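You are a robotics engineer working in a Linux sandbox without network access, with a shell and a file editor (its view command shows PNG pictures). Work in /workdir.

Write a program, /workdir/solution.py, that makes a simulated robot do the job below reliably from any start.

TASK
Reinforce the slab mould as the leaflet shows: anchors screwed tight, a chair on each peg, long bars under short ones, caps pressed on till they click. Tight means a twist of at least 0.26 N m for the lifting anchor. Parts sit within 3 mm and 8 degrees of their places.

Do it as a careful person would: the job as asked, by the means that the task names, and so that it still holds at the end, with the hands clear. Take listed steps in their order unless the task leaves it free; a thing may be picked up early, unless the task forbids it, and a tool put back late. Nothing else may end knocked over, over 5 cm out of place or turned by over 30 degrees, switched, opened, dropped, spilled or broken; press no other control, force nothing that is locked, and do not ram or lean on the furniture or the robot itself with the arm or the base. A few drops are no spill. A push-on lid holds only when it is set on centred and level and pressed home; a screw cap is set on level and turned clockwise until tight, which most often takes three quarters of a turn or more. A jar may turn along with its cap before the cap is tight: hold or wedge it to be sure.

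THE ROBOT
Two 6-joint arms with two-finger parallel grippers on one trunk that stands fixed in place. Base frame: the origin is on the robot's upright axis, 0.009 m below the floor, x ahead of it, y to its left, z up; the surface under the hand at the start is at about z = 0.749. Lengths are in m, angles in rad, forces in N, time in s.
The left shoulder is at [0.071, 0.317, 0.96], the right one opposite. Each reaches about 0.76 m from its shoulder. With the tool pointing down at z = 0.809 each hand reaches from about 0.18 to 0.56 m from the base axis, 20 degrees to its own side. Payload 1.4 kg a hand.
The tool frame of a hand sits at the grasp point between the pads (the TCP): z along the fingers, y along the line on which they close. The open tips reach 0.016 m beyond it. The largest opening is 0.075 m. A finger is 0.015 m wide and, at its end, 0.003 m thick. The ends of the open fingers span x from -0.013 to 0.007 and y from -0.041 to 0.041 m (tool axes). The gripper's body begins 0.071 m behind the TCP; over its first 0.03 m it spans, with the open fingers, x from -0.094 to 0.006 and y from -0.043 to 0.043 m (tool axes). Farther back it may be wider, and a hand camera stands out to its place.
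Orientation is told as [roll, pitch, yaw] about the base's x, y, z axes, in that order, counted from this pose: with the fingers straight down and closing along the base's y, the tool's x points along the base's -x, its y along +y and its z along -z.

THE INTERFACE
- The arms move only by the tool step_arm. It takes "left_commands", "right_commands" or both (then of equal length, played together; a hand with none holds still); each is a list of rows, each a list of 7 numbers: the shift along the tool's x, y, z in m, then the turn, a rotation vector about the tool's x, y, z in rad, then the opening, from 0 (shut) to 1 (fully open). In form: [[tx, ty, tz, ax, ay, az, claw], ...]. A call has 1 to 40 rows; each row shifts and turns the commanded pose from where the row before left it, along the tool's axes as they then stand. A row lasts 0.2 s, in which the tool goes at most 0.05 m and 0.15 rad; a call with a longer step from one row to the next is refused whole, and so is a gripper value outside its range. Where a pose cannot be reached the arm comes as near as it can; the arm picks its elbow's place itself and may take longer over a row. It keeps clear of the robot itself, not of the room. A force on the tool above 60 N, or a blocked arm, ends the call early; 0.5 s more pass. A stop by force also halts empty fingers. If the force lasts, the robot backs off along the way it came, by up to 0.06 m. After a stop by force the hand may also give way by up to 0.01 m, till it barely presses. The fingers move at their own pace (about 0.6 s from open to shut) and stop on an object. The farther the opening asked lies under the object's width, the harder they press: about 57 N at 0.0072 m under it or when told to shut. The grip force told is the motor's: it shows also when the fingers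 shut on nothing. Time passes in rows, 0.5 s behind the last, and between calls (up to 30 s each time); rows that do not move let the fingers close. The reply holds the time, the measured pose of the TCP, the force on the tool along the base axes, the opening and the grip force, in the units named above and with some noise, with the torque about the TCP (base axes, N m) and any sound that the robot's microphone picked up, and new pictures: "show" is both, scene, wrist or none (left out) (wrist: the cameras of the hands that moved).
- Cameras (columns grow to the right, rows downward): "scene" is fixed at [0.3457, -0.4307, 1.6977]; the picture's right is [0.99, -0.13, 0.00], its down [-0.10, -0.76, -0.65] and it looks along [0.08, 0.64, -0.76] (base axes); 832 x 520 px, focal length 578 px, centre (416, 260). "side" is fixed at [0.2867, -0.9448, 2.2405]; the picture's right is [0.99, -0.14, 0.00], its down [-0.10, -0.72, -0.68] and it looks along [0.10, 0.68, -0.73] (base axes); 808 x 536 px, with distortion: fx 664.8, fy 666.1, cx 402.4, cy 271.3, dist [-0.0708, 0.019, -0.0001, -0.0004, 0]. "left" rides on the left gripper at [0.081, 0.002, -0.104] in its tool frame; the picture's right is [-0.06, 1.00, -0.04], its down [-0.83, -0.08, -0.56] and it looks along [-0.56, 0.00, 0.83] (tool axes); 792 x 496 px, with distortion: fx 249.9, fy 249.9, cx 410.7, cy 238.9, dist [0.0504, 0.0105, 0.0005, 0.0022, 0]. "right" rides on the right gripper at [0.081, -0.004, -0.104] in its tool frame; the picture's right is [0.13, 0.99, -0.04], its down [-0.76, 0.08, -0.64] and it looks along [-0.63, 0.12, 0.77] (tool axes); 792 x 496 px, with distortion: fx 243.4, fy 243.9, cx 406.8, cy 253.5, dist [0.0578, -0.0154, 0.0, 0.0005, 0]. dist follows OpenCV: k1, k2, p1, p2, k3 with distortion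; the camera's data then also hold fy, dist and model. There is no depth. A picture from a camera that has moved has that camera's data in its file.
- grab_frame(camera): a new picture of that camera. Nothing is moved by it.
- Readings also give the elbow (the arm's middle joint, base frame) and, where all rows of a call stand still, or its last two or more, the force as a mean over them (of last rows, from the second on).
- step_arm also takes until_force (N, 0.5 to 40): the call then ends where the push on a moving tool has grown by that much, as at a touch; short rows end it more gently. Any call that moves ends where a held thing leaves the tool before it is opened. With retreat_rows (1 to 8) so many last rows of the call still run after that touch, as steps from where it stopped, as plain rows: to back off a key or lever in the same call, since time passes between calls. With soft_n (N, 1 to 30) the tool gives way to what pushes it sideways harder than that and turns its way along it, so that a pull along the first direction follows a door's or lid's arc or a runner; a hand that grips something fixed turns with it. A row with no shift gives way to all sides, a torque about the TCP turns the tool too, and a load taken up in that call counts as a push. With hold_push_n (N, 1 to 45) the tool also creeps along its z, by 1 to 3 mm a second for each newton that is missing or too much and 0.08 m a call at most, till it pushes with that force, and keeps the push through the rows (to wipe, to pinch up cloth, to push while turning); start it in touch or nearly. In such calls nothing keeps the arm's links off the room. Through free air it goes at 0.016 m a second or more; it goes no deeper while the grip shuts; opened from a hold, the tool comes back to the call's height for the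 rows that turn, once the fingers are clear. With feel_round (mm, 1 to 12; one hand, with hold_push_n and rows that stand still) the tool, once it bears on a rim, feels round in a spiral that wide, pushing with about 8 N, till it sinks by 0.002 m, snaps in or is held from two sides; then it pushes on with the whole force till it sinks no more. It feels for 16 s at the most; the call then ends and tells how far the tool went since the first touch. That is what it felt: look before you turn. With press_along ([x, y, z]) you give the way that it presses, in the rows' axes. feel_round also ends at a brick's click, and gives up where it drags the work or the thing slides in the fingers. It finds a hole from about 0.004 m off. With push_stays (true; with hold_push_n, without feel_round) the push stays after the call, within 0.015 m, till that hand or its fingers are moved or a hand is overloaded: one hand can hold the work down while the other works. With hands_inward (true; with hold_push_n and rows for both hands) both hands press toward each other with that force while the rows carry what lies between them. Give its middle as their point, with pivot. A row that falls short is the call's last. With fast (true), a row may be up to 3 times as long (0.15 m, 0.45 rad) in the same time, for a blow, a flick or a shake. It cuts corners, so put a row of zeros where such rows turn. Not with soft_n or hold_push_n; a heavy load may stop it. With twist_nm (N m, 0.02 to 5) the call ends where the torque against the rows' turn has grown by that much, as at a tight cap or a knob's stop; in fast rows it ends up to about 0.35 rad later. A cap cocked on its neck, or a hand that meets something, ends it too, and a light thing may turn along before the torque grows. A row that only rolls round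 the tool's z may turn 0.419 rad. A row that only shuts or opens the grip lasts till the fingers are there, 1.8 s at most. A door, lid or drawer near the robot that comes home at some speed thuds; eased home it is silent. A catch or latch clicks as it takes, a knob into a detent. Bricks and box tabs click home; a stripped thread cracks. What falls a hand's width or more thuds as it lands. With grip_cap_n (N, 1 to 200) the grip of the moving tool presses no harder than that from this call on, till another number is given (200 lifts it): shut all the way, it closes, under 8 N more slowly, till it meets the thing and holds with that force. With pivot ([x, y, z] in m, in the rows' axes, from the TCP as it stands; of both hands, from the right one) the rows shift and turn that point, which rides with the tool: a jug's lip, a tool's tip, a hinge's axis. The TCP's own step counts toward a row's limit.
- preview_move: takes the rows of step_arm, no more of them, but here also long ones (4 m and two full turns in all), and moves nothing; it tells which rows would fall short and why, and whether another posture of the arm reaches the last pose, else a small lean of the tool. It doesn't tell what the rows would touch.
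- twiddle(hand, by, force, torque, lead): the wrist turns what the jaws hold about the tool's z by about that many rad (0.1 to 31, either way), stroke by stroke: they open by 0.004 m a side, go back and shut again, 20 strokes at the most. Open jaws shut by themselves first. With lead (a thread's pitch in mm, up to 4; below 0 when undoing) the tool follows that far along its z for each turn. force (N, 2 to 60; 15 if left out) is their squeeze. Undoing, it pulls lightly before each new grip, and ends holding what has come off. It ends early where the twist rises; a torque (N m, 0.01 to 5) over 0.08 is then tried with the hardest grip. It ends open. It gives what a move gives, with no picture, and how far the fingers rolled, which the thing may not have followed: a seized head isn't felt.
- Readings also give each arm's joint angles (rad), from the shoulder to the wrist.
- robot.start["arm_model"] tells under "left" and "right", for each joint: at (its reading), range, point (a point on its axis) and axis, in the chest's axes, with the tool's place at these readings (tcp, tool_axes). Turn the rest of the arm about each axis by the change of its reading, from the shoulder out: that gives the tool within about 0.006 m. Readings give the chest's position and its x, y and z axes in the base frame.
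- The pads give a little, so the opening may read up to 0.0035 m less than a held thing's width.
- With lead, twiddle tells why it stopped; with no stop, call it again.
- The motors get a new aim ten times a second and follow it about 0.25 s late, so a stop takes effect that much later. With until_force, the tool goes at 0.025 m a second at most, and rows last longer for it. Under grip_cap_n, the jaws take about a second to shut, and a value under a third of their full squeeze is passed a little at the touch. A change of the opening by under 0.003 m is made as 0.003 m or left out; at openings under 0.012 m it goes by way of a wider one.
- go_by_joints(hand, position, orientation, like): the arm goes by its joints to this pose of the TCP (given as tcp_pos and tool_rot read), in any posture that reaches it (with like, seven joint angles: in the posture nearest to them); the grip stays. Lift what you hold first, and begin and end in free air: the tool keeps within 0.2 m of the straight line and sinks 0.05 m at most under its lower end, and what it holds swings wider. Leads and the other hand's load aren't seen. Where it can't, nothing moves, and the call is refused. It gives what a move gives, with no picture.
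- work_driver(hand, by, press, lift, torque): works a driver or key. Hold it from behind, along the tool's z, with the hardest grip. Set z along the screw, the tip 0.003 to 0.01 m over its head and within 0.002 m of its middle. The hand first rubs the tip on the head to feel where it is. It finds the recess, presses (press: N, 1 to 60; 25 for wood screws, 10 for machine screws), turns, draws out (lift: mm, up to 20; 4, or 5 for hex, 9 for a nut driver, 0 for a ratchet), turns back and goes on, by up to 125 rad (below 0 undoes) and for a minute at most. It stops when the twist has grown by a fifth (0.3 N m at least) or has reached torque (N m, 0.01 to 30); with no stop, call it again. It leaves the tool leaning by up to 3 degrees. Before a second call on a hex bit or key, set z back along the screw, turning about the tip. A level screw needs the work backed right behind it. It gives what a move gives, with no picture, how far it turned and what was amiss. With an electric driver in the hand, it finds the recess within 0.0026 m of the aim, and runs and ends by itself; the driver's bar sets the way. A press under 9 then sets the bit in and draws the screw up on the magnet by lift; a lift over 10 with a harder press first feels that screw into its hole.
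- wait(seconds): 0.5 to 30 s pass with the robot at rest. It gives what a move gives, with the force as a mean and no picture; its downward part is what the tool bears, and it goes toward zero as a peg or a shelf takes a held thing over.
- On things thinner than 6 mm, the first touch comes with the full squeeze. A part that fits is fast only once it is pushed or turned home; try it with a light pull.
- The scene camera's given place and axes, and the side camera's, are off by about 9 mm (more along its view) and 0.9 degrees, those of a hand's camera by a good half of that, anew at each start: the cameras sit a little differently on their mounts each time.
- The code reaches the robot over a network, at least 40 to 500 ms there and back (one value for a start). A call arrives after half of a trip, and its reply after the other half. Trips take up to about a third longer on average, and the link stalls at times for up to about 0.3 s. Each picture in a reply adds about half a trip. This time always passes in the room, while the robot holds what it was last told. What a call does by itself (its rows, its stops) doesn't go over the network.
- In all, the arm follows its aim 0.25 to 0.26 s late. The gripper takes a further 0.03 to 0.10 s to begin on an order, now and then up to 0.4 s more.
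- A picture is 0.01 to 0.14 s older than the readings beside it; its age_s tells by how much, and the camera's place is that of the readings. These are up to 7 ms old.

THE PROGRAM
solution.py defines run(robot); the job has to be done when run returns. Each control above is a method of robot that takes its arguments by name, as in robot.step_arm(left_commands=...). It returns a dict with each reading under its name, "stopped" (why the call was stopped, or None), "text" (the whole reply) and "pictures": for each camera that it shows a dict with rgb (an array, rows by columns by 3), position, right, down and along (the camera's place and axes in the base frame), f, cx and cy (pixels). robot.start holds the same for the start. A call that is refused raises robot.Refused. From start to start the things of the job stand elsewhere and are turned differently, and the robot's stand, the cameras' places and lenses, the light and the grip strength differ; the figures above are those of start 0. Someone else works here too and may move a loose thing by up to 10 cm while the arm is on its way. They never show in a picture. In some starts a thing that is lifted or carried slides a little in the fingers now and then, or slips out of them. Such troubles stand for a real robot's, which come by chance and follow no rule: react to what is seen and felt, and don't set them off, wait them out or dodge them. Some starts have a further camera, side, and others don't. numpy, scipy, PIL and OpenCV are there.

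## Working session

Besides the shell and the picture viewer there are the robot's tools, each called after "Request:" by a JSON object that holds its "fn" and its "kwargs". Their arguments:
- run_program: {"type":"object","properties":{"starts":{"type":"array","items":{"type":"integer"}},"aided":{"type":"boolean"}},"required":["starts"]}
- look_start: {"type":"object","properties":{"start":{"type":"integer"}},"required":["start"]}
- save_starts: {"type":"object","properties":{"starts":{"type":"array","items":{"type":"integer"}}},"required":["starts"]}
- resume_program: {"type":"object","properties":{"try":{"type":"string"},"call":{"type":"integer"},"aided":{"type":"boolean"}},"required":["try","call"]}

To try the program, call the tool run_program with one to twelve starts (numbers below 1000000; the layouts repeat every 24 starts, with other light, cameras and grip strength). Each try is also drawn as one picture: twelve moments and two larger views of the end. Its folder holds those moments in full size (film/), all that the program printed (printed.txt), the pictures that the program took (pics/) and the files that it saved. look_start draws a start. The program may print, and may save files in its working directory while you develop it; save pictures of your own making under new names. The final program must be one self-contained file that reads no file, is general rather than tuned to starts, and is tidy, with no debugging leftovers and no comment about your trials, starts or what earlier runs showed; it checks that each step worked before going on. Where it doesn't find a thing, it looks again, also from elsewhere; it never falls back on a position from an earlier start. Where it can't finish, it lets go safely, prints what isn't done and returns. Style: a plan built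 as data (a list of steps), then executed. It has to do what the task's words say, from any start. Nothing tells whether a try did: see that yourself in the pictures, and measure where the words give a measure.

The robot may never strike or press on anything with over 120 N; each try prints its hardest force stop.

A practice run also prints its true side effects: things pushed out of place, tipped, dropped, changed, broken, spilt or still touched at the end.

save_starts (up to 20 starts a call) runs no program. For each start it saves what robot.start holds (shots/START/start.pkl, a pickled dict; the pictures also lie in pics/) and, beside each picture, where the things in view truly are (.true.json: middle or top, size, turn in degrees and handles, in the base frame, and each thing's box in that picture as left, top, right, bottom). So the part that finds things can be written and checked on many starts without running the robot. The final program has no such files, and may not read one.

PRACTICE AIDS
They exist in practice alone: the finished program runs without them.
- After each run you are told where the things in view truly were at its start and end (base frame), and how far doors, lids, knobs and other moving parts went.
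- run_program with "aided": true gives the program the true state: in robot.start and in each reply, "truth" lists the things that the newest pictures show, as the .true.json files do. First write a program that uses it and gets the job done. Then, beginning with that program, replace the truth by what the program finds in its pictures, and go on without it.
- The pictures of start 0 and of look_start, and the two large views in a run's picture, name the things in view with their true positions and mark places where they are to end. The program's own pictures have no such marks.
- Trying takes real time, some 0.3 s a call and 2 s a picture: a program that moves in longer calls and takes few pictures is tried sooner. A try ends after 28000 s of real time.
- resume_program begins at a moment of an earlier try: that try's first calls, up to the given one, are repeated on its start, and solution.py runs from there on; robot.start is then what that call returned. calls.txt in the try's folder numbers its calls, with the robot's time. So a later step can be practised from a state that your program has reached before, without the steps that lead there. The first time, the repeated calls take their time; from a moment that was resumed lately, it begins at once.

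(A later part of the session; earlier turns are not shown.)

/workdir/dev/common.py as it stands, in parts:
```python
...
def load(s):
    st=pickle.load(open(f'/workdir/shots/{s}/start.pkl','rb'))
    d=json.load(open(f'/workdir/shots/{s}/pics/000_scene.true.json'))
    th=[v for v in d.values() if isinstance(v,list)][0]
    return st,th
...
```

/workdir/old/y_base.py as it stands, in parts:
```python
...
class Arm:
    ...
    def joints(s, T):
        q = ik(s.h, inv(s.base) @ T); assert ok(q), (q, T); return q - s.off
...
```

```bash
cd /workdir && cat src/s3_view.py src/s4_calibration.py
```

```text
# ---------------------------------------------------------------------------- pictures

TRUNK = grid([-0.2, 0.16], [-0.43, 0.43], [0.8, 0.86])
HAND_BODY = grid([-94, 6], [-43, 43], [-101, -71]) * MM
FINGER = np.vstack([grid([-8, 6.7], [0, 3], [16]), grid([-92, 8.6], [0, 25.5], [-59, -71])]) * MM
FINGER_AS_SEEN = [np.vstack([grid([-6, 6.7], [0, 2.6], [16]), grid([-26, 7.4], [0, 6.5], [-10])]) * MM,
                  np.vstack([grid([-26, 7.4], [0, 6.5], [-10]) * MM, FINGER[4:]])]


def both_fingers(points, gap):
    return [(points + [0, gap / 2, 0]) * [1, side, 1] for side in (-1, 1)]


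def sample(image, pixels, smooth=True):
    """Values of an image at any array of pixel places; zero outside of it."""
    flat = pixels.reshape(-1, 2).astype(np.float32)
    padded = np.pad(flat, ((0, 512 - len(flat) % 512), (0, 0))).reshape(-1, 512, 2)
    values = cv2.remap(image, padded, None, cv2.INTER_LINEAR if smooth else cv2.INTER_NEAREST)
    return values.reshape(-1, *image.shape[2:])[:len(flat)].reshape(pixels.shape[:-1] + image.shape[2:])


def blur(image, sigma):
    return cv2.GaussianBlur(np.asarray(image, np.float32), (0, 0), sigma)


def grow(image, radius):
    size = 2 * int(round(radius)) + 1
    return cv2.dilate(image, cv2.getStructuringElement(cv2.MORPH_ELLIPSE, (size, size)))


def tint(colour, a, b):
    """Balance of two colour channels, which light and shade leave much the same."""
    return (colour[..., a] - colour[..., b]) / (colour[..., a] + colour[..., b] + 12)


class View:
    """An undistorted picture from a hand's camera, with the posture in which it was taken."""

    def __init__(self, arm, picture):
        self.arm, self.joints, self.gap = arm, arm.links, arm.gap
        self.focus, self.centre = picture["f"], np.array([picture["cx"], picture["cy"]]) - 0.5
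        lens, ideal = (np.array([[self.focus, 0, self.centre[0]], [0, fy, self.centre[1]], [0, 0, 1]])
                       for fy in (picture.get("fy", self.focus), self.focus))
        rgb = np.ascontiguousarray(picture["rgb"], np.uint8)
        maps = cv2.initUndistortRectifyMap(lens, np.array(picture.get("dist", np.zeros(5)), float), None, ideal,
                                           rgb.shape[1::-1], cv2.CV_32FC1)
        self.rgb = cv2.remap(rgb, *maps, cv2.INTER_CUBIC, borderMode=cv2.BORDER_REPLICATE)
        self.border = 1 - cv2.remap(np.ones(rgb.shape[:2], np.uint8), *maps, cv2.INTER_NEAREST)
        self.place(np.zeros(6))

    def place(self, slack):
        """Set the camera's pose: where the joints put it, nudged by some slack."""
        self.slack = slack
        self.pose = nudged(self.arm.pose_at(self.joints) @ self.arm.mount, slack)
        self.tool = self.pose @ inv(self.arm.mount)
        self.eye = self.pose[:3, 3]
        self.__dict__.pop("clear", None)

    def project(self, points, pose=None):
        local = apply(inv(self.pose if pose is None else pose), points)
        depth = local[..., 2:]
        return np.where(depth > 0.005, local[..., :2] / np.maximum(depth, 0.005), 50) * self.focus + self.centre

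    def colour(self, pixels):
        return sample(self.rgb, pixels) * self.arm.balance

    def rim(self, piece):
        """The corners of a convex piece that lie on its outline, in order."""
        depth = (piece - self.eye) @ self.pose[:3, 2] - 0.01
        ahead = depth > 0
        if not ahead.any():
            return piece[:1]
        share = (depth[ahead, None] / (depth[ahead, None] - depth[~ahead]))[..., None]
        cuts = piece[ahead, None] * (1 - share) + piece[~ahead] * share
        piece = np.vstack([piece[ahead], cuts.reshape(-1, 3)])
        return piece[cv2.convexHull(self.project(piece).astype(np.float32), returnPoints=False).ravel()]

    def cover(self, pieces):
        """Mask of the pixels that some convex pieces fill."""
        mask = np.zeros(self.rgb.shape[:2], np.uint8)
        for piece in pieces:
            cv2.fillConvexPoly(mask, np.round(self.project(self.rim(piece)) * 16).astype(np.int32), 1, shift=4)
        return mask

    @cached_property
    def hand(self):
        """Mask of the pixels that the hand fills or that lie beyond the picture."""
        pieces = [HAND_BODY * [1, 1.25, 1] + [0.004, 0, 0.004], HAND_BODY - [0, 0, 0.03]]
        pieces += [finger for piece in FINGER_AS_SEEN for finger in both_fingers(piece, self.gap)]
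        return self.cover([apply(self.tool, piece) for piece in pieces]) | self.border

    @cached_property
    def clear(self):
        """Mask of the pixels that neither the hand nor the trunk hides."""
        return 1 - (grow(self.hand, 3) | grow(self.cover([TRUNK]), 6))

    def outline(self, pieces, mask):
        """Points along the joint outline of convex pieces, within a mask, with their outward normals."""
        points, normals, rims = [], [], [self.rim(piece) for piece in pieces]
        for rim in rims:
            sides = np.roll(rim, -1, 0) - rim
            ends = np.cumsum(norm(sides, axis=1))
            along = np.arange(0, ends[-1], 1.5 * norm(rim - self.eye, axis=1).mean() / self.focus)
            side = np.searchsorted(ends, along, "right")
            points.append(rim[side] + sides[side] - unit(sides[side]) * (ends[side] - along)[:, None])
            normals.append(unit(self.project(rim + sides) - self.project(rim))[side, ::-1] * [1, -1])
        points, normals = np.vstack(points), np.vstack(normals)
        beside = self.project(points) + np.multiply.outer([-1.5, 1.4, 2.5], normals)
        free = sample(mask, beside, False).all(0) & ~sample(self.cover(rims), beside[1:], False).any(0)
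        return points[free], normals[free]

    def corners(self, rays, count):
        """SIFT features of the picture redrawn along the given world rays."""
        pixels = self.project(self.eye + rays)
        image = sample(self.rgb.astype(np.float32) @ np.float32([0.15, 0.3, 0.55]), pixels).astype(np.uint8)
        mask = 1 - grow(1 - sample(self.clear, pixels, smooth=False), 9)
        points, codes = cv2.SIFT_create(count, contrastThreshold=0.008).detectAndCompute(image, mask)
        if len(points) < 5:
            return np.zeros((5, 3)), np.zeros((5, 128), np.float32)
        found = sample(rays.astype(np.float32), np.array([point.pt for point in points]) - 0.25)
        return unit(found) @ self.pose[:3, :3], np.sqrt(codes / codes.sum(1, keepdims=True))

    @cached_property
    def features(self):
        """Features as seen straight down and as seen all round: camera rays and their codes."""
        v, u = np.mgrid[-500:500, -500:500] / 300
        below = np.stack([u, -v, -np.ones_like(u)], -1)
        v, u = np.mgrid[-100:300, -940:940] / 300
        around = np.stack([np.cos(u), -np.sin(u), -v], -1)
        return [self.corners(below, 2200), self.corners(around, 1200)]


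def edge_offsets(profiles, offsets, strength):
    """Where each profile rises most steeply, and by how much it rises there."""
    rise = strength(np.gradient(cv2.GaussianBlur(profiles.astype(np.float32), (25, 1), 2.5), axis=1) * 10)
    peaks = (rise >= np.roll(rise, 1, 1)) & (rise >= np.roll(rise, -1, 1))
    merit = rise * peaks * (1 - 0.5 * (offsets / offsets[-9]) ** 2)
    best = merit[:, 8:-8].argmax(1) + 8
    return offsets[best], (rise * peaks)[np.arange(len(best)), best]


def across(pixels, normals, span):
    """Offsets and pixel places along each normal, four to a pixel."""
    offsets = np.arange(-4 * round(span) - 8, 4 * round(span) + 9) / 4
    return offsets, pixels[:, None] + normals[:, None] * offsets[:, None]


# ---------------------------------------------------------------------------- calibration

SURVEY = np.array([(0.0, 0.0, 1.7, 1.44, 0.0, 0.0), (0.75, 0.5, 1.1, 1.35, 0.0, 0.3),
                   (0.5, 0.8, 0.7, 1.3, 0.25, -1.6), (0.9, 0.05, 1.7, 1.35, -0.2, 1.5),
                   (0.1, 0.5, 1.1, 1.35, 0.0, 1.7), (-0.1, 0.35, 1.6, 1.4, 0.1, -1.0),
                   (-0.75, 0.5, 1.1, 1.35, 0.0, -0.3), (-0.5, 0.8, 0.7, 1.3, -0.25, 1.6),
                   (-0.9, 0.05, 1.7, 1.35, 0.2, -1.5)])
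OFFSET_SPREAD = np.array([15, 12, 12, 50, 50, 60]) * 1e-3
BASE_SPREAD = np.array([3, 3, 3, 15, 15, 2]) * 1e-3
MOUNT_SPREAD = np.array([5, 5, 5, 15, 15, 15]) * 1e-3
SAG_SPREAD = np.array([1, 5, 15, 30, 50, 1]) * 1e-3
SLACK_SPREAD = np.array([0.4, 0.4, 0.4, 1.2, 1.2, 1.2]) * 1e-3


def finger_edges(gap):
    """Curves along the fingers that the camera sees against the background, with their sides."""
    z = np.arange(14.0, -57, -1)
    thick = np.interp(-z, [-15, -10, -5, 0, 5, 10, 20, 30, 40, 50, 57],
                      [2.62, 3.51, 4.31, 5.08, 5.93, 6.52, 10.05, 14.08, 17.96, 21.77, 23.53])
    outer = np.c_[np.interp(-z, [-16, 60], [6.7, 8.6]), thick, z]
    z = np.arange(13.0, -20, -1)
    back = np.interp(-z, [-14, -8, 0, 10, 20], [-7.4, -13.0, -19.5, -25.7, -32.3])
    inner = np.c_[back, np.full_like(z, 0.13), z]
    tip = grid([6.5], np.linspace(0.5, 1.5, 4), [16])
    return [(curve, side * sense) for line, sense in ((outer, 1), (inner, -1), (tip, 1))
            for curve, side in zip(both_fingers(line * MM, gap), (-1, 1))]


def fit_mount(arm, views):
    """Place the camera on the hand by the open fingers' outline, and balance its colours by their grey.

    Returns the camera's pose in the tool's frame, and how firmly that is known.
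    """
    lens, curves = views[0], finger_edges(FULL_GAP)
    points = np.vstack([curve for curve, _ in curves])
    faces = np.vstack(both_fingers(grid([8], np.arange(8, 16), np.arange(-68, -52)) * MM, FULL_GAP))
    step = np.zeros(6)
    for span in (30, 25, 20, 14, 10, 7, 5, 4, 3, 3, 3):
        mount = nudged(arm.mount, step)
        grey = np.mean([np.median(sample(view.rgb, lens.project(faces, mount)), 0) + 1.0 for view in views], 0)
        arm.balance = (grey.mean() / grey).astype(np.float32)
        warmth = np.sort([view.rgb @ (arm.balance * np.float32([1, 0, -1])) for view in views], 0)
        warmth = warmth[len(views) // 3:].mean(0)
        normals = np.vstack([side * unit(np.gradient(lens.project(curve, mount), axis=0))[:, ::-1] * [1, -1]
                             for curve, side in curves])
        offsets, pixels = across(lens.project(points, mount), normals, span)
        profiles = sample(warmth, pixels)
        miss, rise = edge_offsets(profiles, offsets, lambda r: r * (np.roll(profiles, 8, 1) < 14))
        slope = slopes(lambda x: (lens.project(points, nudged(arm.mount, x)) * normals).sum(1), step, [1e-5] * 6)
        weights = (rise > 8) / (1 + (4 * miss / span) ** 2) / (0.5 + span / 10) ** 2
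        weight = slope.T @ (slope * weights[:, None]) + np.diag(MOUNT_SPREAD ** -2)
        step = step + np.linalg.solve(weight, slope.T @ (weights * miss) - step / MOUNT_SPREAD ** 2)
    return nudged(arm.mount, step), inv(inv(weight) + np.diag((0.3 * SLACK_SPREAD) ** 2))


def cross_matrix(vectors):
    return np.cross(np.eye(3), vectors[..., None, :])


class Calibration:
    """Fits both arms to features that their cameras see from many postures."""

    def __init__(self, arms, views):
        self.arms, self.views, self.links = arms, [], {}
        self.mounts = [fit_mount(arm, [view for view in views if view.arm is arm]) for arm in arms]
        for arm, (mount, _) in zip(arms, self.mounts):
            arm.mount = mount
        for view in views:
            view.place(view.slack)
            view.arm.lens = view
            self.add(view)

    def root(self, feature):
        while self.links.setdefault(feature, feature) != feature:
            feature = self.links[feature]
        return feature

    def add(self, view):
        for number, other in enumerate(self.views):
            if norm(view.eye - other.eye) > 0.6:
                continue
            pairs, rays = [], []
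            for sort, ((a, a_codes), (b, b_codes)) in enumerate(zip(view.features, other.features)):
                likeness, rows = a_codes @ b_codes.T, np.arange(len(a))
                match = likeness.argmax(1)
                best = likeness[rows, match]
                mutual = best >= likeness.max(0)[match]
                likeness[rows, match] = 0
                for k in rows[mutual & (1 - best < 0.58 * (1 - likeness.max(1)))]:
                    pairs.append(((len(self.views), sort, k), (number, sort, match[k])))
                    rays.append((a[k, :2] / a[k, 2], b[match[k], :2] / b[match[k], 2]))
            if len(pairs) < 18:
                continue
            a, b = np.swapaxes(rays, 0, 1).copy()
            agreed = cv2.findEssentialMat(a, b, np.eye(3), cv2.RANSAC, 0.999, 0.004)[1]
            if agreed is not None and agreed.sum() >= 12:
                for first, second in itertools.compress(pairs, agreed.ravel()):
                    self.links[self.root(first)] = self.root(second)
        self.views.append(view)

    def sightings(self):
        """Rough points, and for each sighting of one: the view, the point and the camera's ray."""
        tracks, points, seen = {}, [], []
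        for feature in list(self.links):
            tracks.setdefault(self.root(feature), []).append(feature)
        for track in tracks.values():
            numbers = [feature[0] for feature in track]
            if len(track) < 3 or len(set(numbers)) < len(track):
                continue
            rays = np.array([self.views[n].features[sort][0][k] for n, sort, k in track])
            poses = np.array([self.views[n].pose for n in numbers])
            world = np.einsum("nij,nj->ni", poses[:, :3, :3], rays)
            flat = np.eye(3) - world[:, :, None] * world[:, None]
            point = np.linalg.solve(flat.sum(0) + 1e-9 * np.eye(3), np.einsum("nij,nj->i", flat, poses[:, :3, 3]))
            towards = point - poses[:, :3, 3]
            if (unit(towards) * world).sum(1).min() > 0.98 and 0.07 < norm(towards, axis=1).min() < 1.6:
                seen += [(n, len(points), ray) for n, ray in zip(numbers, rays)]
                points.append(point)
        if len(points) < 40:
            raise Trouble("the cameras show too little to find the bench by")
        return (np.array(points), *map(np.array, zip(*seen)))

    def camera_slopes(self):
        """How each camera moves with its arm's offsets, base, mount and sag, and with its own slack."""
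        out = np.eye(6 * len(self.views), 48 + 6 * len(self.views), 48)
        for n, view in enumerate(self.views):
            arm, by_base = view.arm, np.eye(6)
            by_base[:3, 3:] = -cross_matrix(view.eye - arm.base[:3, 3])
            by_joints = jacobian(arm.bent(view.joints), arm.mount)
            first = 24 * self.arms.index(arm)
            out[6 * n:6 * n + 6, first:first + 24] = np.hstack([
                by_joints, by_base, np.kron(np.eye(2), view.tool[:3, :3]), by_joints * levers(view.joints)])
        return out

    def solve(self):
        """Bundle adjustment. Returns the points that came out well."""
        points, cameras, owners, rays = self.sightings()
        count = len(self.views)
        prior = np.diag(np.r_[np.tile(np.r_[OFFSET_SPREAD, BASE_SPREAD, MOUNT_SPREAD, SAG_SPREAD], 2),
                              np.tile(SLACK_SPREAD, count)] ** -2)
        prior[12:18, 12:18], prior[36:42, 36:42] = (weight for _, weight in self.mounts)
        for tolerance in np.maximum(0.08 * 0.7 ** np.arange(22), 0.002):
            poses = np.array([view.pose for view in self.views])[cameras]
            towards = points[owners] - poses[:, :3, 3]
            expected, seen = unit(towards), np.einsum("nij,nj->ni", poses[:, :3, :3], rays)
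            miss = expected - seen
            weights = (500 / np.sqrt(1 + (miss ** 2).sum(1) / tolerance ** 2))[:, None, None]
            by_point = weights * (np.eye(3) - expected[:, :, None] * expected[:, None])
            by_point /= norm(towards, axis=1)[:, None, None]
            rows = np.concatenate([-by_point, weights * cross_matrix(seen), by_point, -weights * miss[..., None]], 2)
            products = np.swapaxes(rows, 1, 2) @ rows
            of_camera, of_point = np.zeros((count, 6, 10)), np.zeros((len(points), 3, 10))
            np.add.at(of_camera, cameras, products[:, :6])
            np.add.at(of_point, owners, products[:, 6:9])
            coupling = np.zeros((len(points), 3, count, 6))
            coupling[owners, :, cameras] = products[:, 6:9, :6]
            spread = inv(of_point[..., 6:9] + 100 * np.eye(3))
            follow = (spread @ coupling.reshape(len(points), 3, -1)).reshape(-1, 6 * count)
            reduced = -coupling.reshape(-1, 6 * count).T @ follow
            reduced.reshape(count, 6, count, 6)[range(count), :, range(count)] += of_camera[..., :6]
            pull = of_camera[..., 9].ravel() - follow.T @ of_point[..., 9].ravel()
            state = [np.r_[arm.offsets, difference(SHOULDERS[arm.name], arm.base), difference(mount, arm.mount),
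                           arm.sag - SAG] for arm, (mount, _) in zip(self.arms, self.mounts)]
            state += [view.slack for view in self.views]
            slope = self.camera_slopes()
            step = np.linalg.solve(slope.T @ reduced @ slope + prior, slope.T @ pull - prior @ np.concatenate(state))
            points = points + (spread @ of_point[..., 9:])[..., 0] - (follow @ (slope @ step)).reshape(-1, 3)
            for arm, own in zip(self.arms, step[:48].reshape(2, 4, 6)):
                arm.offsets, arm.sag = arm.offsets + own[0], arm.sag + own[3]
                arm.base, arm.mount = nudged(arm.base, own[1]), nudged(arm.mount, own[2])
            for view, own in zip(self.views, step[48:].reshape(-1, 6)):
                view.place(view.slack + own)
        self.stats = (len(points), np.median(norm(miss, axis=1)), np.bincount(cameras[norm(miss, axis=1) < 0.004], minlength=count))  # DEBUG
        agreed = np.bincount(owners, norm(miss, axis=1) < 0.004) >= 3
        return self.level(points[agreed & (np.trace(spread, axis1=1, axis2=2) < 0.004 ** 2)])

    def level(self, points):
        """Turn the whole frame so that the bench top is level."""
        low = points[(np.abs(points[:, 2] - 0.75) < 0.05) & (norm(points[:, :2] - [0.45, 0], axis=1) < 0.8)]
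        plane = fit_plane(low, 0.002, lambda normals: np.abs(normals[:, 2]) > 0.995)
        if plane is None:
            raise Trouble("the bench top was not found")
        centre, normal, _ = plane
        change = nudged(shift(*centre), np.r_[0, 0, 0, np.cross(normal, UP)]) @ shift(*-centre)
        for arm in self.arms:
            arm.base = change @ arm.base
        for view in self.views:
            view.place(view.slack)
        return apply(change, points)
```

```bash
cd /workdir && cat src/s5_things.py src/s6_finding.py
```

```text
# ---------------------------------------------------------------------------- things

def ring(radius, height, angles=np.arange(24) * PI / 12):
    return np.c_[radius * np.cos(angles), radius * np.sin(angles), np.full(len(angles), height)]


def lathe(*profile):
    """A convex round piece from pairs of radius and height."""
    return np.vstack([ring(*pair) for pair in profile])


def prong(*profile):
    """A quarter of a round piece, cut back by half a slot's width on both sides."""
    return np.vstack([np.vstack([ring(r, z, np.linspace(np.arcsin(slot / r), np.arccos(slot / r), 5)),
                                 [slot, slot, z]]) for r, slot, z in profile])


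@dataclass(eq=False)
class Solid:
    """A box, or a cylinder about its z, that the hands have to keep clear of."""
    pose: np.ndarray
    half: np.ndarray
    round: bool = False

    def distance(self, points):
        x, y, z = np.moveaxis(np.abs(apply(inv(self.pose), points)), -1, 0)
        spans = (np.hypot(x, y), z) if self.round else (x, y, z)
        over = np.array([span - half for span, half in zip(spans, self.half[-len(spans):])])
        return np.sqrt((np.maximum(over, 0) ** 2).sum(0)) + np.minimum(over.max(0), 0)

    def hides(self, points, eye):
        """Whether the box round this solid lies between an eye and each point."""
        start, end = apply(inv(self.pose), eye), apply(inv(self.pose), points)
        shares = np.array([(side * self.half - start) / (end - start + 1e-12) for side in (-1, 1)])
        return np.maximum(shares.min(0).max(-1), 0) < np.minimum(shares.max(0).min(-1), 1)

    @property
    def corners(self):
        return apply(self.pose, (lathe((1, -1), (1, 1)) if self.round else grid(*[[-1, 1]] * 3)) * self.half)


def box(corners, pose=np.eye(4)):
    return Solid(pose @ shift(*corners.mean(0)), np.ptp(corners, axis=0) / 2)


@dataclass(eq=False)
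class Kind:
    """A sort of thing. Its convex pieces are in nominal millimetres about its middle, its axis along z."""
    name: str
    pieces: list
    edge: tuple
    shine: float = 0.0

    def contrast(self, rise):
        """How much a change of colour looks like the step from such a thing to its background."""
        return rise @ np.float32(self.edge) + self.shine * np.abs(rise @ np.float32([0.2, 0.4, 0.4]))


PEGS = grid([60, -60], [0, -110, 110], [0])
STUDS = grid([0], [-55, 55], [0])
PEG_HEIGHT, STUD_HEIGHT, FLOOR_HEIGHT, WALL_HEIGHT = 8, 9, 21, 62
INNER, OUTER = np.array([120, 170]), np.array([138, 188])
WALLS = [grid(*span, [0, WALL_HEIGHT]) * [side, side, 1] for side in (-1, 1)
         for span in (([INNER[0], OUTER[0]], [-OUTER[1], OUTER[1]]), ([-OUTER[0], OUTER[0]], [INNER[1], OUTER[1]]))]
MOULD = Kind("mould", WALLS + [lathe((3.6, 0), (3.6, 5), (2.75, PEG_HEIGHT)) + peg for peg in PEGS]
             + [lathe((6, 0), (6, STUD_HEIGHT)) + stud for stud in STUDS], (0.3, 0.5, -1.2))
ANCHOR = Kind("anchor", [lathe((13, -28.2), (13, 18.3)), lathe((13, 18.3), (17.1, 22.3), (17.1, 28.2))],
              (1.0, 0, -1.0), shine=0.6)
CHAIR = Kind("chair", [lathe((20.6, -23.5), (20.6, -20.9)), lathe((15.8, -20.9), (15.8, -3))]
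             + list(apply(turn(2, np.arange(4) * PI / 2), prong((15.8, 5.9, -3), (15.8, 5.9, 18.9), (15.1, 7.9, 23.5)))),
             (1.2, 0, -0.8))
CAP = Kind("cap", [lathe((20, -8.1), (20, 8.1))], (-1.0, 1.25, 0))
LONG_BAR = Kind("long bar", [lathe((5, -155), (5, 155))], (1.2, 0, -1.1), shine=0.2)
SHORT_BAR = Kind("short bar", [lathe((5, -105), (5, 105))], (1.2, 0, -1.1), shine=0.2)


@dataclass(eq=False)
class Thing:
    """A thing at its pose. Its size is the true length of a nominal millimetre."""
    kind: Kind
    pose: np.ndarray
    size: float
    match: float = 0.0
    seen: int = 0
    doubt: np.ndarray = None

    @property
    def middle(self):
        return self.pose[:3, 3]

    @property
    def axis(self):
        return self.pose[:3, 2]

    @property
    def pieces(self):
        return [apply(self.pose, piece * self.size) for piece in self.kind.pieces]

    @property
    def solid(self):
        return Solid(self.pose, np.vstack(self.kind.pieces).max(0) * self.size, round=True)

    def edges(self, view, mask, span):
        """How far the outline misses the edges in a view, which of them are clear, and how a step moves it."""
        points, normals = view.outline(self.pieces, mask)
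        if len(points) == 0:
            return np.zeros((0, 10))
        pixels, depth = view.project(points), (points - view.eye) @ view.pose[:3, 2]
        reach = np.clip(span * view.focus / np.median(depth), 2, 30)
        offsets, places = across(pixels, normals, reach)
        colours = view.colour(places)
        usable = sample(mask, places, False)
        miss, rise = edge_offsets(colours, offsets, lambda rise: self.kind.contrast(rise) * usable)
        push = np.c_[normals * view.focus, -((pixels - view.centre) * normals).sum(1)] @ view.pose[:3, :3].T
        push, lever = push / depth[:, None], points - self.middle
        clear = rise > 3 + 0.06 * colours.mean((1, 2))
        return np.c_[miss, clear, clear / (1 + (3 * miss / reach) ** 2) ** 2 / reach ** 2,
                     push, np.cross(lever, push), (lever * push).sum(1)]

    def fitted(self, sights, spread, spans, axes=np.eye(3)):
        """This thing with its outline laid onto the edges in some pairs of view and mask.

        The spread tells how far place, turn and size may give, along the axes. The edges are sought
        within each of the spans in turn.
        """
        basis = block_diag(axes, axes, 1.0)
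        prior = basis @ np.diag(np.maximum(spread, 1e-5) ** -2) @ basis.T
        step, thing = np.zeros(7), self
        for span in spans:
            rows = np.vstack([np.zeros((0, 10))] + [thing.edges(view, mask, span * MM) for view, mask in sights])
            (miss, clear, weights), slope = rows[:, :3].T, rows[:, 3:]
            doubt = inv(slope.T @ (slope * weights[:, None]) + prior)
            change = doubt @ (slope.T @ (weights * miss) - prior @ step)
            step = step + change
            match = (clear * np.exp(-((miss - slope @ change) / 1.3) ** 2)).sum() / max(len(rows), 25)
            thing = replace(self, pose=nudged(self.pose, step[:6]), size=self.size * (1 + step[6]),
                            match=match, seen=len(rows), doubt=np.sqrt(np.diag(doubt)))
        return thing


# ---------------------------------------------------------------------------- finding things

LEAFLET_HALF = np.array([0.155, 0.215, 0.004])


def mosaic(sights, cells, feature, normal=UP):
    """Mean of a colour feature at some cells, favouring views from near and square on, and its weight."""
    total, weight = 0.0, 1e-9
    for view, mask in sights:
        pixels, towards = view.project(cells), view.eye - cells
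        share = sample(mask, pixels, False) * (0.3 * (towards @ normal) / (towards ** 2).sum(-1)) ** 2
        total, weight = total + feature(view, view.colour(pixels)) * share, weight + share
    return total / weight, weight


def plane_cells(pose, half, pitch):
    """Cells in a rectangle about the origin of a pose; rows run along its x."""
    xs, ys = (np.arange(-round(h / pitch), round(h / pitch) + 1) * pitch for h in half)
    return apply(pose, grid(xs, ys, [0.0])).reshape(len(xs), len(ys), 3)


def peak(image):
    return np.unravel_index(np.argmax(image), image.shape)


def find_mould(views, height):
    """The mould, found by its yellow floor and fitted by its walls, pegs and studs."""
    sights, pitch = [(view, view.clear) for view in views], 0.005
    cells = plane_cells(shift(0.5, 0, height + 0.04), (0.5, 0.9), pitch)
    yellow, weight = mosaic(sights, cells, lambda _, colour: tint(colour, 1, 2))
    yellow = np.where(weight > 0.05, np.maximum(yellow, np.median(yellow[weight > 1])), 0).astype(np.float32)
    yaws, scores = np.arange(-PI / 2, PI / 2, 0.04), []
    for yaw in yaws:
        inside = np.abs(plane_cells(turn(2, -yaw), (0.22, 0.22), pitch)[..., :2]) < INNER * MM
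        scores.append(cv2.filter2D(yellow, -1, inside.all(-1) / inside.all(-1).sum()))
    best = peak(np.array(scores))
    guess = Thing(MOULD, shift(*cells[best[1:]][:2], height + FLOOR_HEIGHT * MM) @ turn(2, yaws[best[0]]), MM)
    return guess.fitted(sights, [0.03, 0.03, 0.02, 0, 0, 0.2, 0.05], (30, 25, 20, 15, 10, 8, 6, 4, 3, 2, 2))


def find_leaflet(views, points, ground):
    """The board that leans behind the mould, found by its print and its brightness."""
    x, y, z = apply(inv(ground), points).T
    raised = points[(x > 0.17) & (x < 0.6) & (np.abs(y) < 0.4) & (z > 0.02) & (z < 0.3)]
    plane = fit_plane(raised, 0.003, lambda normals: np.abs(np.abs(normals[:, 2]) - 0.5) < 0.25)
    if plane is None:
        raise Trouble("the leaflet's board was not found")
    centre, normal, _ = plane
    face = shift(*centre) @ turn(2, heading(-normal)) @ turn(1, -np.arccos(normal[2]))
    face = face @ shift(LEAFLET_HALF[0] - (centre[2] - ground[2, 3]) / face[2, 0])
    cells = plane_cells(face, (0.1, 0.45), 0.005)
    bright, _ = mosaic([(view, view.clear) for view in views], cells, lambda _, colour: colour[..., 0], normal)
    window = np.ones(round(2 * LEAFLET_HALF[1] / 0.005) | 1)
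    middle = cells[len(cells) // 2, np.argmax(np.convolve(np.quantile(bright, 0.7, axis=0), window, "same"))]
    return Solid(frame(middle - normal * LEAFLET_HALF[2], face[:3, :3]), LEAFLET_HALF)


class Bench:
    """What is known of the bench and of the things on it."""

    def __init__(self, views, points):
        self.mould = find_mould(views, np.median(points[np.abs(points[:, 2] - 0.75) < 0.05, 2]) - 0.005)
        if self.mould.match < 0.3:
            raise Trouble("the mould was not found")
        self.size = self.mould.size
        self.ground = self.mould.pose @ shift(z=-FLOOR_HEIGHT * self.size)
        self.height = self.ground[2, 3]
        self.leaflet = find_leaflet(views, points, self.ground)
        self.walls = [box(wall * self.size, self.mould.pose) for wall in WALLS]
        self.plate = Solid(self.ground, np.r_[OUTER, FLOOR_HEIGHT] * self.size)
        self.robot = [box(TRUNK)] + [Solid(pose, np.array([0.07, 0.07, 0.12]), True) for pose in SHOULDERS.values()]
        self.rack, self.parts = [], []

    def solids(self, but=None):
        return ([self.leaflet, self.plate] + self.walls + self.rack + self.robot
                + [part.solid for part in self.parts if part is not but])

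    def clearance(self, poses, balls, but=None, most=0.04):
        """How far some balls (rows of x, y, z, radius) stay from everything, at each of several poses."""
        points = apply(poses, balls[:, :3])
        room = np.minimum((points[..., 2] - balls[:, 3]).min(1) - self.height, most)
        low, high = (points - balls[:, 3:]).min(1) - most, (points + balls[:, 3:]).max(1) + most
        for solid in self.solids(but):
            corners = solid.corners
            near = ((corners.max(0) > low) & (corners.min(0) < high)).all(1)
            if near.any():
                room[near] = np.minimum(room[near], (solid.distance(points[near]) - balls[:, 3]).min(1))
        return room

    def worth(self, lens, cameras, points):
        """How well a camera like that of the view lens sees each point from each of several poses."""
        eyes = cameras[:, None, :3, 3]
        seen = sample(1 - grow(lens.hand, 25), lens.project(points, cameras), False) > 0
        for solid in self.walls + [self.leaflet, self.robot[0]]:
            seen &= ~solid.hides(points, eyes)
        towards = eyes - points
        return seen * np.clip(unit(towards)[..., 2], 0, 0.85) * 0.2 / np.maximum(norm(towards, axis=-1), 0.17)
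```

```bash
cd /workdir && cat src/s7_moving.py src/s9_job.py src/z_debug.py dev/rp.py dev/t1.py dev/par.sh dev/x_servo.py
```

```text
# ---------------------------------------------------------------------------- moving about

PARKED = {"left": np.array([0.9, 0.0, 1.6, 1.4, 0.0, 0.0]), "right": np.array([-0.9, 0.0, 1.6, 1.4, 0.0, 0.0])}
FREE_AIR = 0.025


def loop(corners, spacing):
    """Points along a closed polygon."""
    return np.vstack([np.linspace(a, b, int(norm(b - a) / spacing) + 1, endpoint=False)
                      for a, b in zip(corners, np.roll(corners, -1, 0))])


def hand_balls(arm, shut, wide):
    """Balls that stand for a hand whose fingers move between two openings."""
    order, points = [0, 1, 3, 2], []
    tip, root = (FINGER[rows][order] + np.outer([0, 1, 1, 0], [0, (wide - shut) / 2, 0])
                 for rows in (slice(0, 4), slice(4, 12, 2)))
    for share in np.linspace(0, 1, 12) ** 1.4:
        points += both_fingers(loop(tip + (root - tip) * share, 0.008 + 0.012 * share), shut)
    points = np.vstack(points + [loop(HAND_BODY[k::2][order], 0.015) for k in (0, 1)])
    stalk = np.linspace([*arm.mount[:3, 3], 0.021], [0, 0, -0.125, 0.012], 5)
    wrist = np.linspace([-0.044, 0, -0.125, 0.04], [-0.044, 0, -0.24, 0.045], 5)
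    return np.vstack([np.c_[points, np.zeros(len(points))], stalk, wrist])


def part_balls(part, pose):
    """Balls that stand for a part at some pose."""
    radius, _, half = part.solid.half
    if half > 5 * radius:
        return np.c_[apply(pose, grid([0], [0], np.linspace(radius - half, half - radius, 40))), np.full(40, radius)]
    points = lathe((radius, -half), (radius, 0), (radius, half))[::2]
    return np.c_[apply(pose, points), np.zeros(len(points))]


class Mover:
    """Takes the hands through free air and points their cameras."""

    def __init__(self, rig, bench):
        self.rig, self.bench = rig, bench
        self.random = np.random.default_rng(0)

    def balls(self, arm):
        hand = hand_balls(arm, arm.gap, max(arm.gap, arm.opening))
        return hand if arm.held is None else np.vstack([hand, part_balls(arm.held, arm.hold)])

    def shortfall(self, arm, path):
        """By how much a joint path lacks room. It may begin in a tight place, if it leads away from it."""
        joints = np.vstack([np.linspace(a, b, int(np.abs(b - a).max() / 0.08) + 8) for a, b in zip(path, path[1:])])
        poses = arm.pose_at(joints)
        room = self.bench.clearance(poses, self.balls(arm), arm.held)
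        gone = norm(poses[:, :3, 3] - poses[0, :3, 3], axis=1)
        return (np.minimum(0.8 * room[0] + 0.12 * gone, FREE_AIR) - room).max()

    def roomiest(self, arm, paths):
        """The first of some paths that has room, or else the one that comes nearest to it."""
        tried = []
        for path in paths:
            tried.append((self.shortfall(arm, path), len(tried), path))
            if tried[-1][0] <= 0:
                break
        if not tried or min(tried)[0] > 0.012:
            raise Trouble("no free way was found for the hand")
        return min(tried)[2]

    def way_up(self, arm, joints):
        """A joint path from a posture to one in which hand and load are above everything."""
        pose, balls = arm.pose_at(joints), self.balls(arm)
        level = self.bench.height + (FLOOR_HEIGHT + WALL_HEIGHT) * self.bench.size + FREE_AIR

        def lowest(poses):
            return (apply(poses, balls[:, :3])[..., 2] - balls[:, 3]).min(-1)

        if lowest(pose) > level and self.bench.clearance(pose[None], balls, arm.held)[0] > FREE_AIR:
            return [joints]
        outward = turn(2, joints[0])[:3, :3]
        boldness = np.linspace(0, 1.5, 300)[:, None]
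        steps = self.random.normal([-0.05, 0, 0.03, 0, -0.15, 0], [0.07, 0.05, 0.03, 0.1, 0.25, 0.1], (300, 6))
        steps = (steps * boldness) @ block_diag(outward, outward).T + np.eye(6)[2] * (level + 0.01 - lowest(pose))
        poses = np.array([nudged(pose, step) for step in steps])
        ends = arm.joints_for(poses)
        return self.roomiest(arm, [[joints, end] for end in ends[(joint_room(ends) > 0.02) & (lowest(poses) > level)][:60]])

    def route(self, arm, goal):
        rise, fall = self.way_up(arm, arm.links), self.way_up(arm, goal)
        a, b = rise[-1], fall[-1]
        high = np.r_[(a + b)[0] / 2, 0.3, 1.2, 1.4, 0, (a + b)[5] / 2]
        vias = (a + b) / 2 + np.linspace(0.2, 1.2, 40)[:, None] * (self.random.normal(high, 0.2, (40, 6)) - (a + b) / 2)
        over = self.roomiest(arm, [[a, b]] + [[a, via, b] for via in vias[joint_room(vias) > 0.02]])
        return rise[1:] + over[1:] + fall[-2::-1]

    def go(self, arm, goal, look=False):
        """Take an arm to some joint angles, with the other arm parked."""
        for other in self.rig.arms:
            if other is not arm and np.abs(other.links - PARKED[other.name]).max() > 0.1:
                self.follow(other, self.route(other, PARKED[other.name]))
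        return self.follow(arm, self.route(arm, goal), look=look)

    def follow(self, arm, path, **options):
        stop, views = self.rig.play({arm: path}, pace=0.7, **options)
        if stop:
            raise Trouble(f"the {arm.name} hand was stopped: {stop}")
        return views

    def look_at(self, points, need=1.0, arms=None, unlike=()):
        """Take a picture from where some points show best, and from another side than the views unlike."""
        options = []
        for arm in arms or self.rig.arms:
            joints = self.random.uniform([-0.6, -0.3, 0.5, 0.6, -0.5, -1.9], [0.6, 1.3, 2.4, 1.5, 0.5, 1.9], (4000, 6))
            aims = self.random.choice(points, len(joints), p=None if np.isscalar(need) else need / need.sum())
            joints[:, 0] = np.clip(joints[:, 0] + heading(aims - arm.base[:3, 3]), -1.3, 1.3)
            poses = arm.pose_at(joints)
            fair = (np.abs(poses[:, 2, 3] - self.bench.height - 0.2) < 0.1) & (poses[:, 2, 2] < -0.55)
            joints, cameras = joints[fair][:700], poses[fair][:700] @ arm.mount
            merit = (self.bench.worth(arm.lens, cameras, points) * need).sum(1)
            for view in unlike:
                sides = unit(cameras[:, :3, 3] - points.mean(0)) - unit(view.eye - points.mean(0))
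                merit *= np.minimum(norm(sides, axis=1) / 0.7, 1)
            merit *= 1 - 0.04 * np.abs(joints - arm.links).max(1)
            options += [(merit[k], arm, joints[k]) for k in np.argsort(-merit)[:150]]
        for _, arm, joints in sorted(options, key=lambda option: -option[0]):
            lowered = shift(z=np.array([0, -0.05])) @ arm.pose_at(joints)
            balls = hand_balls(arm, 0, FULL_GAP)
            if (self.bench.clearance(lowered[:1], balls)[0] > FREE_AIR
                    and (apply(lowered[1], balls[:, :3])[:, 2] - balls[:, 3]).min() > self.bench.height + FREE_AIR):
                arm.opening = FULL_GAP
                return self.go(arm, joints, look=True)[0]
        raise Trouble("no place to look from was found")


# ---------------------------------------------------------------------------- the job

def survey(rig):
    """Calibrate the arms and find the mould. Returns the bench and the views that were taken."""
    for arm in rig.arms:
        rig.rest(arm)
        arm.opening = FULL_GAP
    views = [view for joints in SURVEY for view in rig.play({arm: [joints] for arm in rig.arms}, look=True)[1]]
    calibration = Calibration(rig.arms, views)
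    rig.play({arm: [PARKED[arm.name]] for arm in rig.arms})
    points = calibration.solve()
    bench = Bench(calibration.views, points)
    mover = Mover(rig, bench)
    cells = plane_cells(bench.ground @ shift(0.05, 0, 0.012), (0.3, 0.55), 0.03).reshape(-1, 3)
    cells = cells[(bench.clearance(shift(*cells.T), np.zeros((1, 4))) > 0.01) & (cells[:, 0] > TRUNK[:, 0].max())]
    for arm in rig.arms:
        views = []
        for peg in PEGS[[1, 2, 4, 5]]:
            around = apply(bench.mould.pose, (ring(50, 0)[::3] + peg * 0.6) * bench.size)
            views.append(mover.look_at(around, arms=[arm], unlike=views[-1:]))
            calibration.add(views[-1])
    for _ in range(8):
        seen = sum(bench.worth(view, view.pose[None], cells)[0] ** 2 for view in calibration.views)
        calibration.add(mover.look_at(cells, need=np.exp(-3 * seen)))
    points = calibration.solve()
    return Bench(calibration.views, points), calibration.views


def run(robot):
    rig = Rig(robot)
    bench, views = survey(rig)
    print(bench.mould.middle, bench.size, bench.mould.match, _time.process_time())


import pickle as _pk, time as _time
class _Spy:
    def __init__(s, robot):
        s._r = robot; s.start = robot.start; s.Refused = robot.Refused; s.f = open('log.pkl', 'wb'); s.n = 0; s.keep('start', {}, robot.start)
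    def keep(s, name, k, r):
        if isinstance(r, dict): r = dict(r, pictures={c: dict(v, rgb=cv2.imencode('.png', v['rgb'])[1]) for c, v in (r.get('pictures') or {}).items()})
        _pk.dump((name, k, r), s.f); s.f.flush()
    def __getattr__(s, name):
        def call(**k):
            s.n += 1
            try: r = getattr(s._r, name)(**k)
            except s.Refused as e: s.keep(name, k, str(e)); raise
            s.keep(name, k, r); return r
        return call
_run = run
def run(robot):
    _run(_Spy(robot))
import sys,pickle,time,os,glob
import sol
from sol import *
np.set_printoptions(precision=4,suppress=True,linewidth=170)
def log(run):
    f=open(f'/workdir/runs/{run}/log.pkl','rb')
    while 1:
        try: n,k,r=pickle.load(f)
        except Exception: return
        yield n,k,r
def dec(r): return dict(r,pictures={c:dict(v,rgb=cv2.imdecode(v['rgb'],1)) for c,v in r['pictures'].items()})
class End(BaseException): pass
class Replay:
    class Refused(Exception): pass
    def __init__(s,run): s.it=log(run); s.start=dec(next(s.it)[2]); s.n=0
    def __getattr__(s,name):
        def call(**k):
            try: n,k0,r=next(s.it)
            except StopIteration: raise End()
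            s.n+=1; assert n==name,(s.n,n,name)
            if isinstance(r,str): raise s.Refused(r)
            return dec(r)
        return call
def save(im,name='a'): cv2.imwrite(f'/workdir/v/{name}.png',np.clip(im,0,255).astype(np.uint8)[...,::-1] if im.ndim==3 else np.clip(im,0,255).astype(np.uint8))
def mont(T,cols):
    T=[np.dstack([t]*3) if t.ndim==2 else t for t in T]; H=max(t.shape[0] for t in T);W=max(t.shape[1] for t in T); M=np.zeros((H*((len(T)+cols-1)//cols),W*cols,3),np.float32)
    for i,t in enumerate(T): M[i//cols*H:i//cols*H+t.shape[0],i%cols*W:i%cols*W+t.shape[1]]=t
    return M
def tile(view,things,S=300,mask=None,gamma=.7,pad=1.25):
    pts=np.vstack([view.outline(t.pieces,view.clear if mask is None else mask)[0] for t in things]); 
    uv=view.project(np.vstack(things[0].pieces)); uv=np.clip(uv,0,[792,496]); c=(uv.max(0)+uv.min(0))/2; k=S/((uv.max(0)-uv.min(0)).max()*pad+6)
    im=cv2.warpAffine(view.rgb,np.array([[k,0,S/2-k*c[0]],[0,k,S/2-k*c[1]]]),(S,S),flags=cv2.INTER_CUBIC); im=(255*(im/255.)**gamma).astype(np.uint8)
    for u in view.project(pts): cv2.circle(im,tuple(np.round(((u-c)*k+S/2)*16).astype(int).tolist()),8 if k>2 else 1,(0,255,255),-1,8,4)
    return im
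def photo(sights,cells,normal=UP,power=2):
    tot=0;w=1e-9
    for v,m in sights:
        px=v.project(cells); t=v.eye-cells; s=sample(m,px,False)*(0.3*np.maximum(t@normal,0)/(t**2).sum(-1))**power; tot=tot+v.colour(px)*s[...,None]; w=w+s
    return tot/w[...,None]
def ruled(im,n):
    im=im.copy(); h,w=im.shape[:2]; im[h//2%n::n,::4]=255,0,0; im[::4,w//2%n::n]=255,0,0; im[h//2]=im[:,w//2]=0,0,255; return im
from rp import *
for run in sys.argv[1:]:
    t=time.time(); R=Replay(run); rig=Rig(R); V=[]; truth=R.start['truth']
    for n,k,r in R.it:
        if isinstance(r,str): continue
        r=dec(r); rig.read(r)
        for a in rig.arms:
            if a.name in r['pictures'] and len(V)<34:
                V.append(View(a,r['pictures'][a.name]))
                if len(V)==18: cal=Calibration(rig.arms,V); cal.solve()
                if len(V)>18: cal.add(V[-1])
    P=cal.solve(); b=Bench(cal.views,P); rig.robot=None
    for v in cal.views: v.features=[(a,None) for a,_ in v.features]
    z=P[np.abs(P[:,2]-b.height)<.005,2]; f=P[np.abs(P[:,2]-b.mould.middle[2])<.004,2]
    print(run,cal.stats[0],'res %.2f'%(cal.stats[1]*1e3),'slack',(np.std([v.slack for v in cal.views],0)*1e3).round(2),'size %.4f'%(b.size*310/max(max(t['size']) for t in truth)),'table %.1f floor %.1f'%((np.median(z)-b.height)*1e3,(np.median(f)-b.mould.middle[2])*1e3))
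    pickle.dump((rig,b,cal.views,truth),open(f'../runs/{run}/cal.pkl','wb')); pickle.dump((rig,cal,truth),open(f'../runs/{run}/raw.pkl','wb'))
#!/bin/bash
# par.sh script.py 'run globs'
export OMP_NUM_THREADS=1 OPENBLAS_NUM_THREADS=1; cd /workdir/runs; R=$(ls -d ${2:-021* 024* 025*} 2>/dev/null); cd ../dev; echo $R | xargs -n1 -P2 python3 $1 2>/tmp/err; tail -${3:-6} /tmp/err | cut -c1-200

FRICTION = np.array([4, 13, 6.5, 6.5, 6, 7]) * 1e-3
def _run(robot):
    rig = Rig(robot)
    bench, views = survey(rig); m=Mover(rig,bench); out=[]
    print(np.round(bench.mould.middle,3), round(bench.size*1e3,3), round(bench.mould.match,2))
    for k,peg in enumerate(PEGS[[1,2,4,5]]):
        P=apply(bench.mould.pose,(peg*.5+[0,0,60])*bench.size); arm=min(rig.arms,key=lambda a:norm(P-a.base[:3,3])); r=norm((P-arm.base[:3,3])[:2])
        T=shift(*P)@turn(2,heading(P-arm.base[:3,3])+.3*(-1)**k)@turn(1,PI-np.clip((r-.4)*3,.1,.8))
        for f in (0,.8):
            m.go(arm,arm.joints_for(shift(z=.045)@T)); bias=np.zeros(6); E=[]
            for h in (35,28,21,15,10,6,3,0,0,0,0):
                G=shift(z=h*MM)@T; q=arm.joints_for(G)
                m.follow(arm,[q+bias+f*np.tanh((q-arm.links)/.002)*(FRICTION+BACKLASH)]); bias+=(.5 if f else .75)*(q-arm.links); E.append(difference(G,arm.tool))
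            out.append((f,E))
    _pk.dump(out,open('h.pkl','wb'))
```

```bash
cd /workdir && cat dev/t12.py; ls runs/024_start248; cat runs/024_start248/printed.txt | head -20; cd dev; cat > t13.py <<'E'
from rp import *
rig,cal,truth=pickle.load(open('../runs/024_start248/raw.pkl','rb'))
for i,v in enumerate(cal.views): print(i,v.arm.name[0],v.joints.round(2),(v.slack*1e3).round(1))
E
python3 t13.py
```

```text
from rp import *
T=[]
for f in sorted(glob.glob('../runs/*/raw.pkl')):
    rig,cal,truth=pickle.load(open(f,'rb')); o=[]
    for a in rig.arms:
        a.sag=SAG; m18,_=fit_mount(a,cal.views[:18]); m,W=fit_mount(a,cal.views); vs=[v for v in cal.views if v.arm is a]; o+=[(difference(a.bracket,m)*1e3).round().astype(int),(norm(difference(inv(m),inv(m18))[:3])*1e3).round(1)]
        im=np.mean([v.rgb*a.balance for v in vs],0); im=(im.mean(2,keepdims=True)+2*(im-im.mean(2,keepdims=True)))*1.3
        for M,c in ((a.bracket,(255,0,0)),(m,(0,255,255))):
          for u in vs[0].project(np.vstack([c for c,_ in finger_edges(FULL_GAP)])[::3],M): cv2.circle(im,tuple(np.round(u).astype(int).tolist()),1,c,-1)
        if f.split('start')[1][:3] in sys.argv[1:]: T.append(im[200:470,170:680])
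    print(f[8:20],*o)
save(mont(T,3))
cal.pkl
calls.txt
film
film.png
h.pkl
lin.pkl
log.pkl
pics
printed.txt
raw.pkl
solution.py
[0.434 0.007 0.761] 1.017 0.57
0 l [ 0.01  0.02  1.68  1.45 -0.    0.01] [ 0.8  0.1 -0.8 -0.1 -2.1  1.8]
1 r [-0.01  0.02  1.71  1.44  0.01 -0.02] [ 0.1  0.3 -0.1  0.9 -1.5 -0.4]
2 l [0.75 0.5  1.09 1.37 0.   0.3 ] [ 1.   0.1  0.3  0.4 -3.   1.1]
3 r [0.74 0.48 1.12 1.35 0.02 0.29] [-0.8 -0.   0.5  0.7  0.6  1.2]
4 l [ 0.51  0.78  0.73  1.28  0.23 -1.59] [-1.2 -0.4  0.8 -0.4  4.5  1. ]
5 r [ 0.51  0.8   0.7   1.31  0.24 -1.59] [ 0.7 -0.  -0.   0.1 -1.8 -2.2]
6 l [ 0.89  0.07  1.69  1.36 -0.19  1.48] [-0.5 -0.4 -0.7 -0.2  3.6 -0. ]
7 r [ 0.89  0.06  1.7   1.34 -0.18  1.49] [-0.6 -0.6  0.1 -2.1  0.5  0.1]
8 l [0.1  0.49 1.12 1.34 0.   1.69] [ 1.5  0.4  0.7 -0.1 -5.   0.9]
9 r [ 0.1   0.49  1.11  1.34 -0.    1.69] [-0.  -0.4  0.2 -2.7  0.9 -1. ]
10 l [-0.09  0.36  1.6   1.4   0.08 -0.99] [ 0.4 -0.2 -0.1 -0.7 -1.5 -0.3]
11 r [-0.09  0.37  1.58  1.41  0.09 -0.99] [ 0.5 -0.3 -0.2 -0.5 -1.6  0.4]
12 l [-0.74  0.5   1.09  1.37 -0.   -0.31] [ 1.4 -0.1 -0.  -0.1 -2.7  0.6]
13 r [-0.75  0.5   1.08  1.37  0.02 -0.32] [ 0.2 -0.2 -0.  -0.1 -0.5 -1.2]
14 l [-0.51  0.8   0.68  1.32 -0.23  1.6 ] [-1.6 -0.8 -0.  -1.2  4.4 -2. ]
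15 r [-0.51  0.79  0.7   1.29 -0.23  1.59] [ 0.1  0.  -0.1  0.5 -0.1  0.2]
16 l [-0.88  0.06  1.68  1.36  0.18 -1.48] [ 0.1  0.4 -0.8 -0.6  1.6  1.6]
17 r [-0.89  0.07  1.68  1.35  0.18 -1.49] [-0.2  0.1 -0.   0.6  0.7 -0.1]
18 l [-0.93  0.99  0.83  0.96  0.17  1.56] [ 2.2  0.   0.5 -0.6 -4.  -1.6]
19 l [-0.62  0.87  1.03  1.06 -0.2   0.24] [ 0.9  1.5 -0.   2.1 -1.4  0.9]
20 l [-0.65  0.64  1.24  1.08 -0.04 -1.67] [ 0.8  0.8 -0.4  1.8 -1.5  0.9]
21 l [-0.51  1.16  0.49  1.46 -0.18  0.33] [-5.5 -1.9 -0.3 -2.7 10.  -6.5]
22 r [ 0.69  0.84  1.02  1.31 -0.11 -1.89] [ 0.2 -0.4  0.2 -0.6 -0.2 -0.8]
23 r [ 0.64  1.15  0.55  1.22 -0.21  0.36] [ 0.2  0.8 -0.3  0.6  0.6  0.8]
24 r [ 0.64  0.78  1.18  1.41  0.25 -1.06] [-0.2  0.9 -0.2  1.1  0.5  1.7]
25 r [ 0.75  0.5   1.6   0.74 -0.11  1.54] [-0.2  0.4  0.1 -0.8  1.7  0.4]
26 l [-0.18  0.45  1.32  0.84  0.46  1.48] [ 0.5 -0.1  0.3 -1.1 -2.3 -0.9]
27 r [ 0.09  0.6   0.95  1.42 -0.27 -0.85] [-0.1 -0.1  0.3  0.4  0.3 -0. ]
28 l [ 0.31  0.9   0.9   0.82 -0.23  1.58] [-2.  -0.3 -0.6 -0.1  4.3 -3.9]
29 r [ 0.07  0.09  1.74  1.31 -0.48 -1.62] [-0.2 -0.2 -0.2 -0.3  1.1  0.2]
30 r [ 0.52  0.83  0.9   1.41 -0.36 -1.65] [ 0.  -0.  -0.2 -0.3  0.7 -0.2]
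31 r [-0.19  1.07  0.66  0.94 -0.11 -1.31] [ 0.3 -0.4  0.2 -0.3 -1.2 -1.6]
32 l [0.05 0.6  0.9  1.18 0.12 1.75] [ 0.3  0.1  1.2 -1.1 -1.3 -1. ]
33 l [-0.06  0.59  1.05  1.14 -0.1   1.42] [ 0.9  0.8 -0.   1.7 -2.6  2.8]
```

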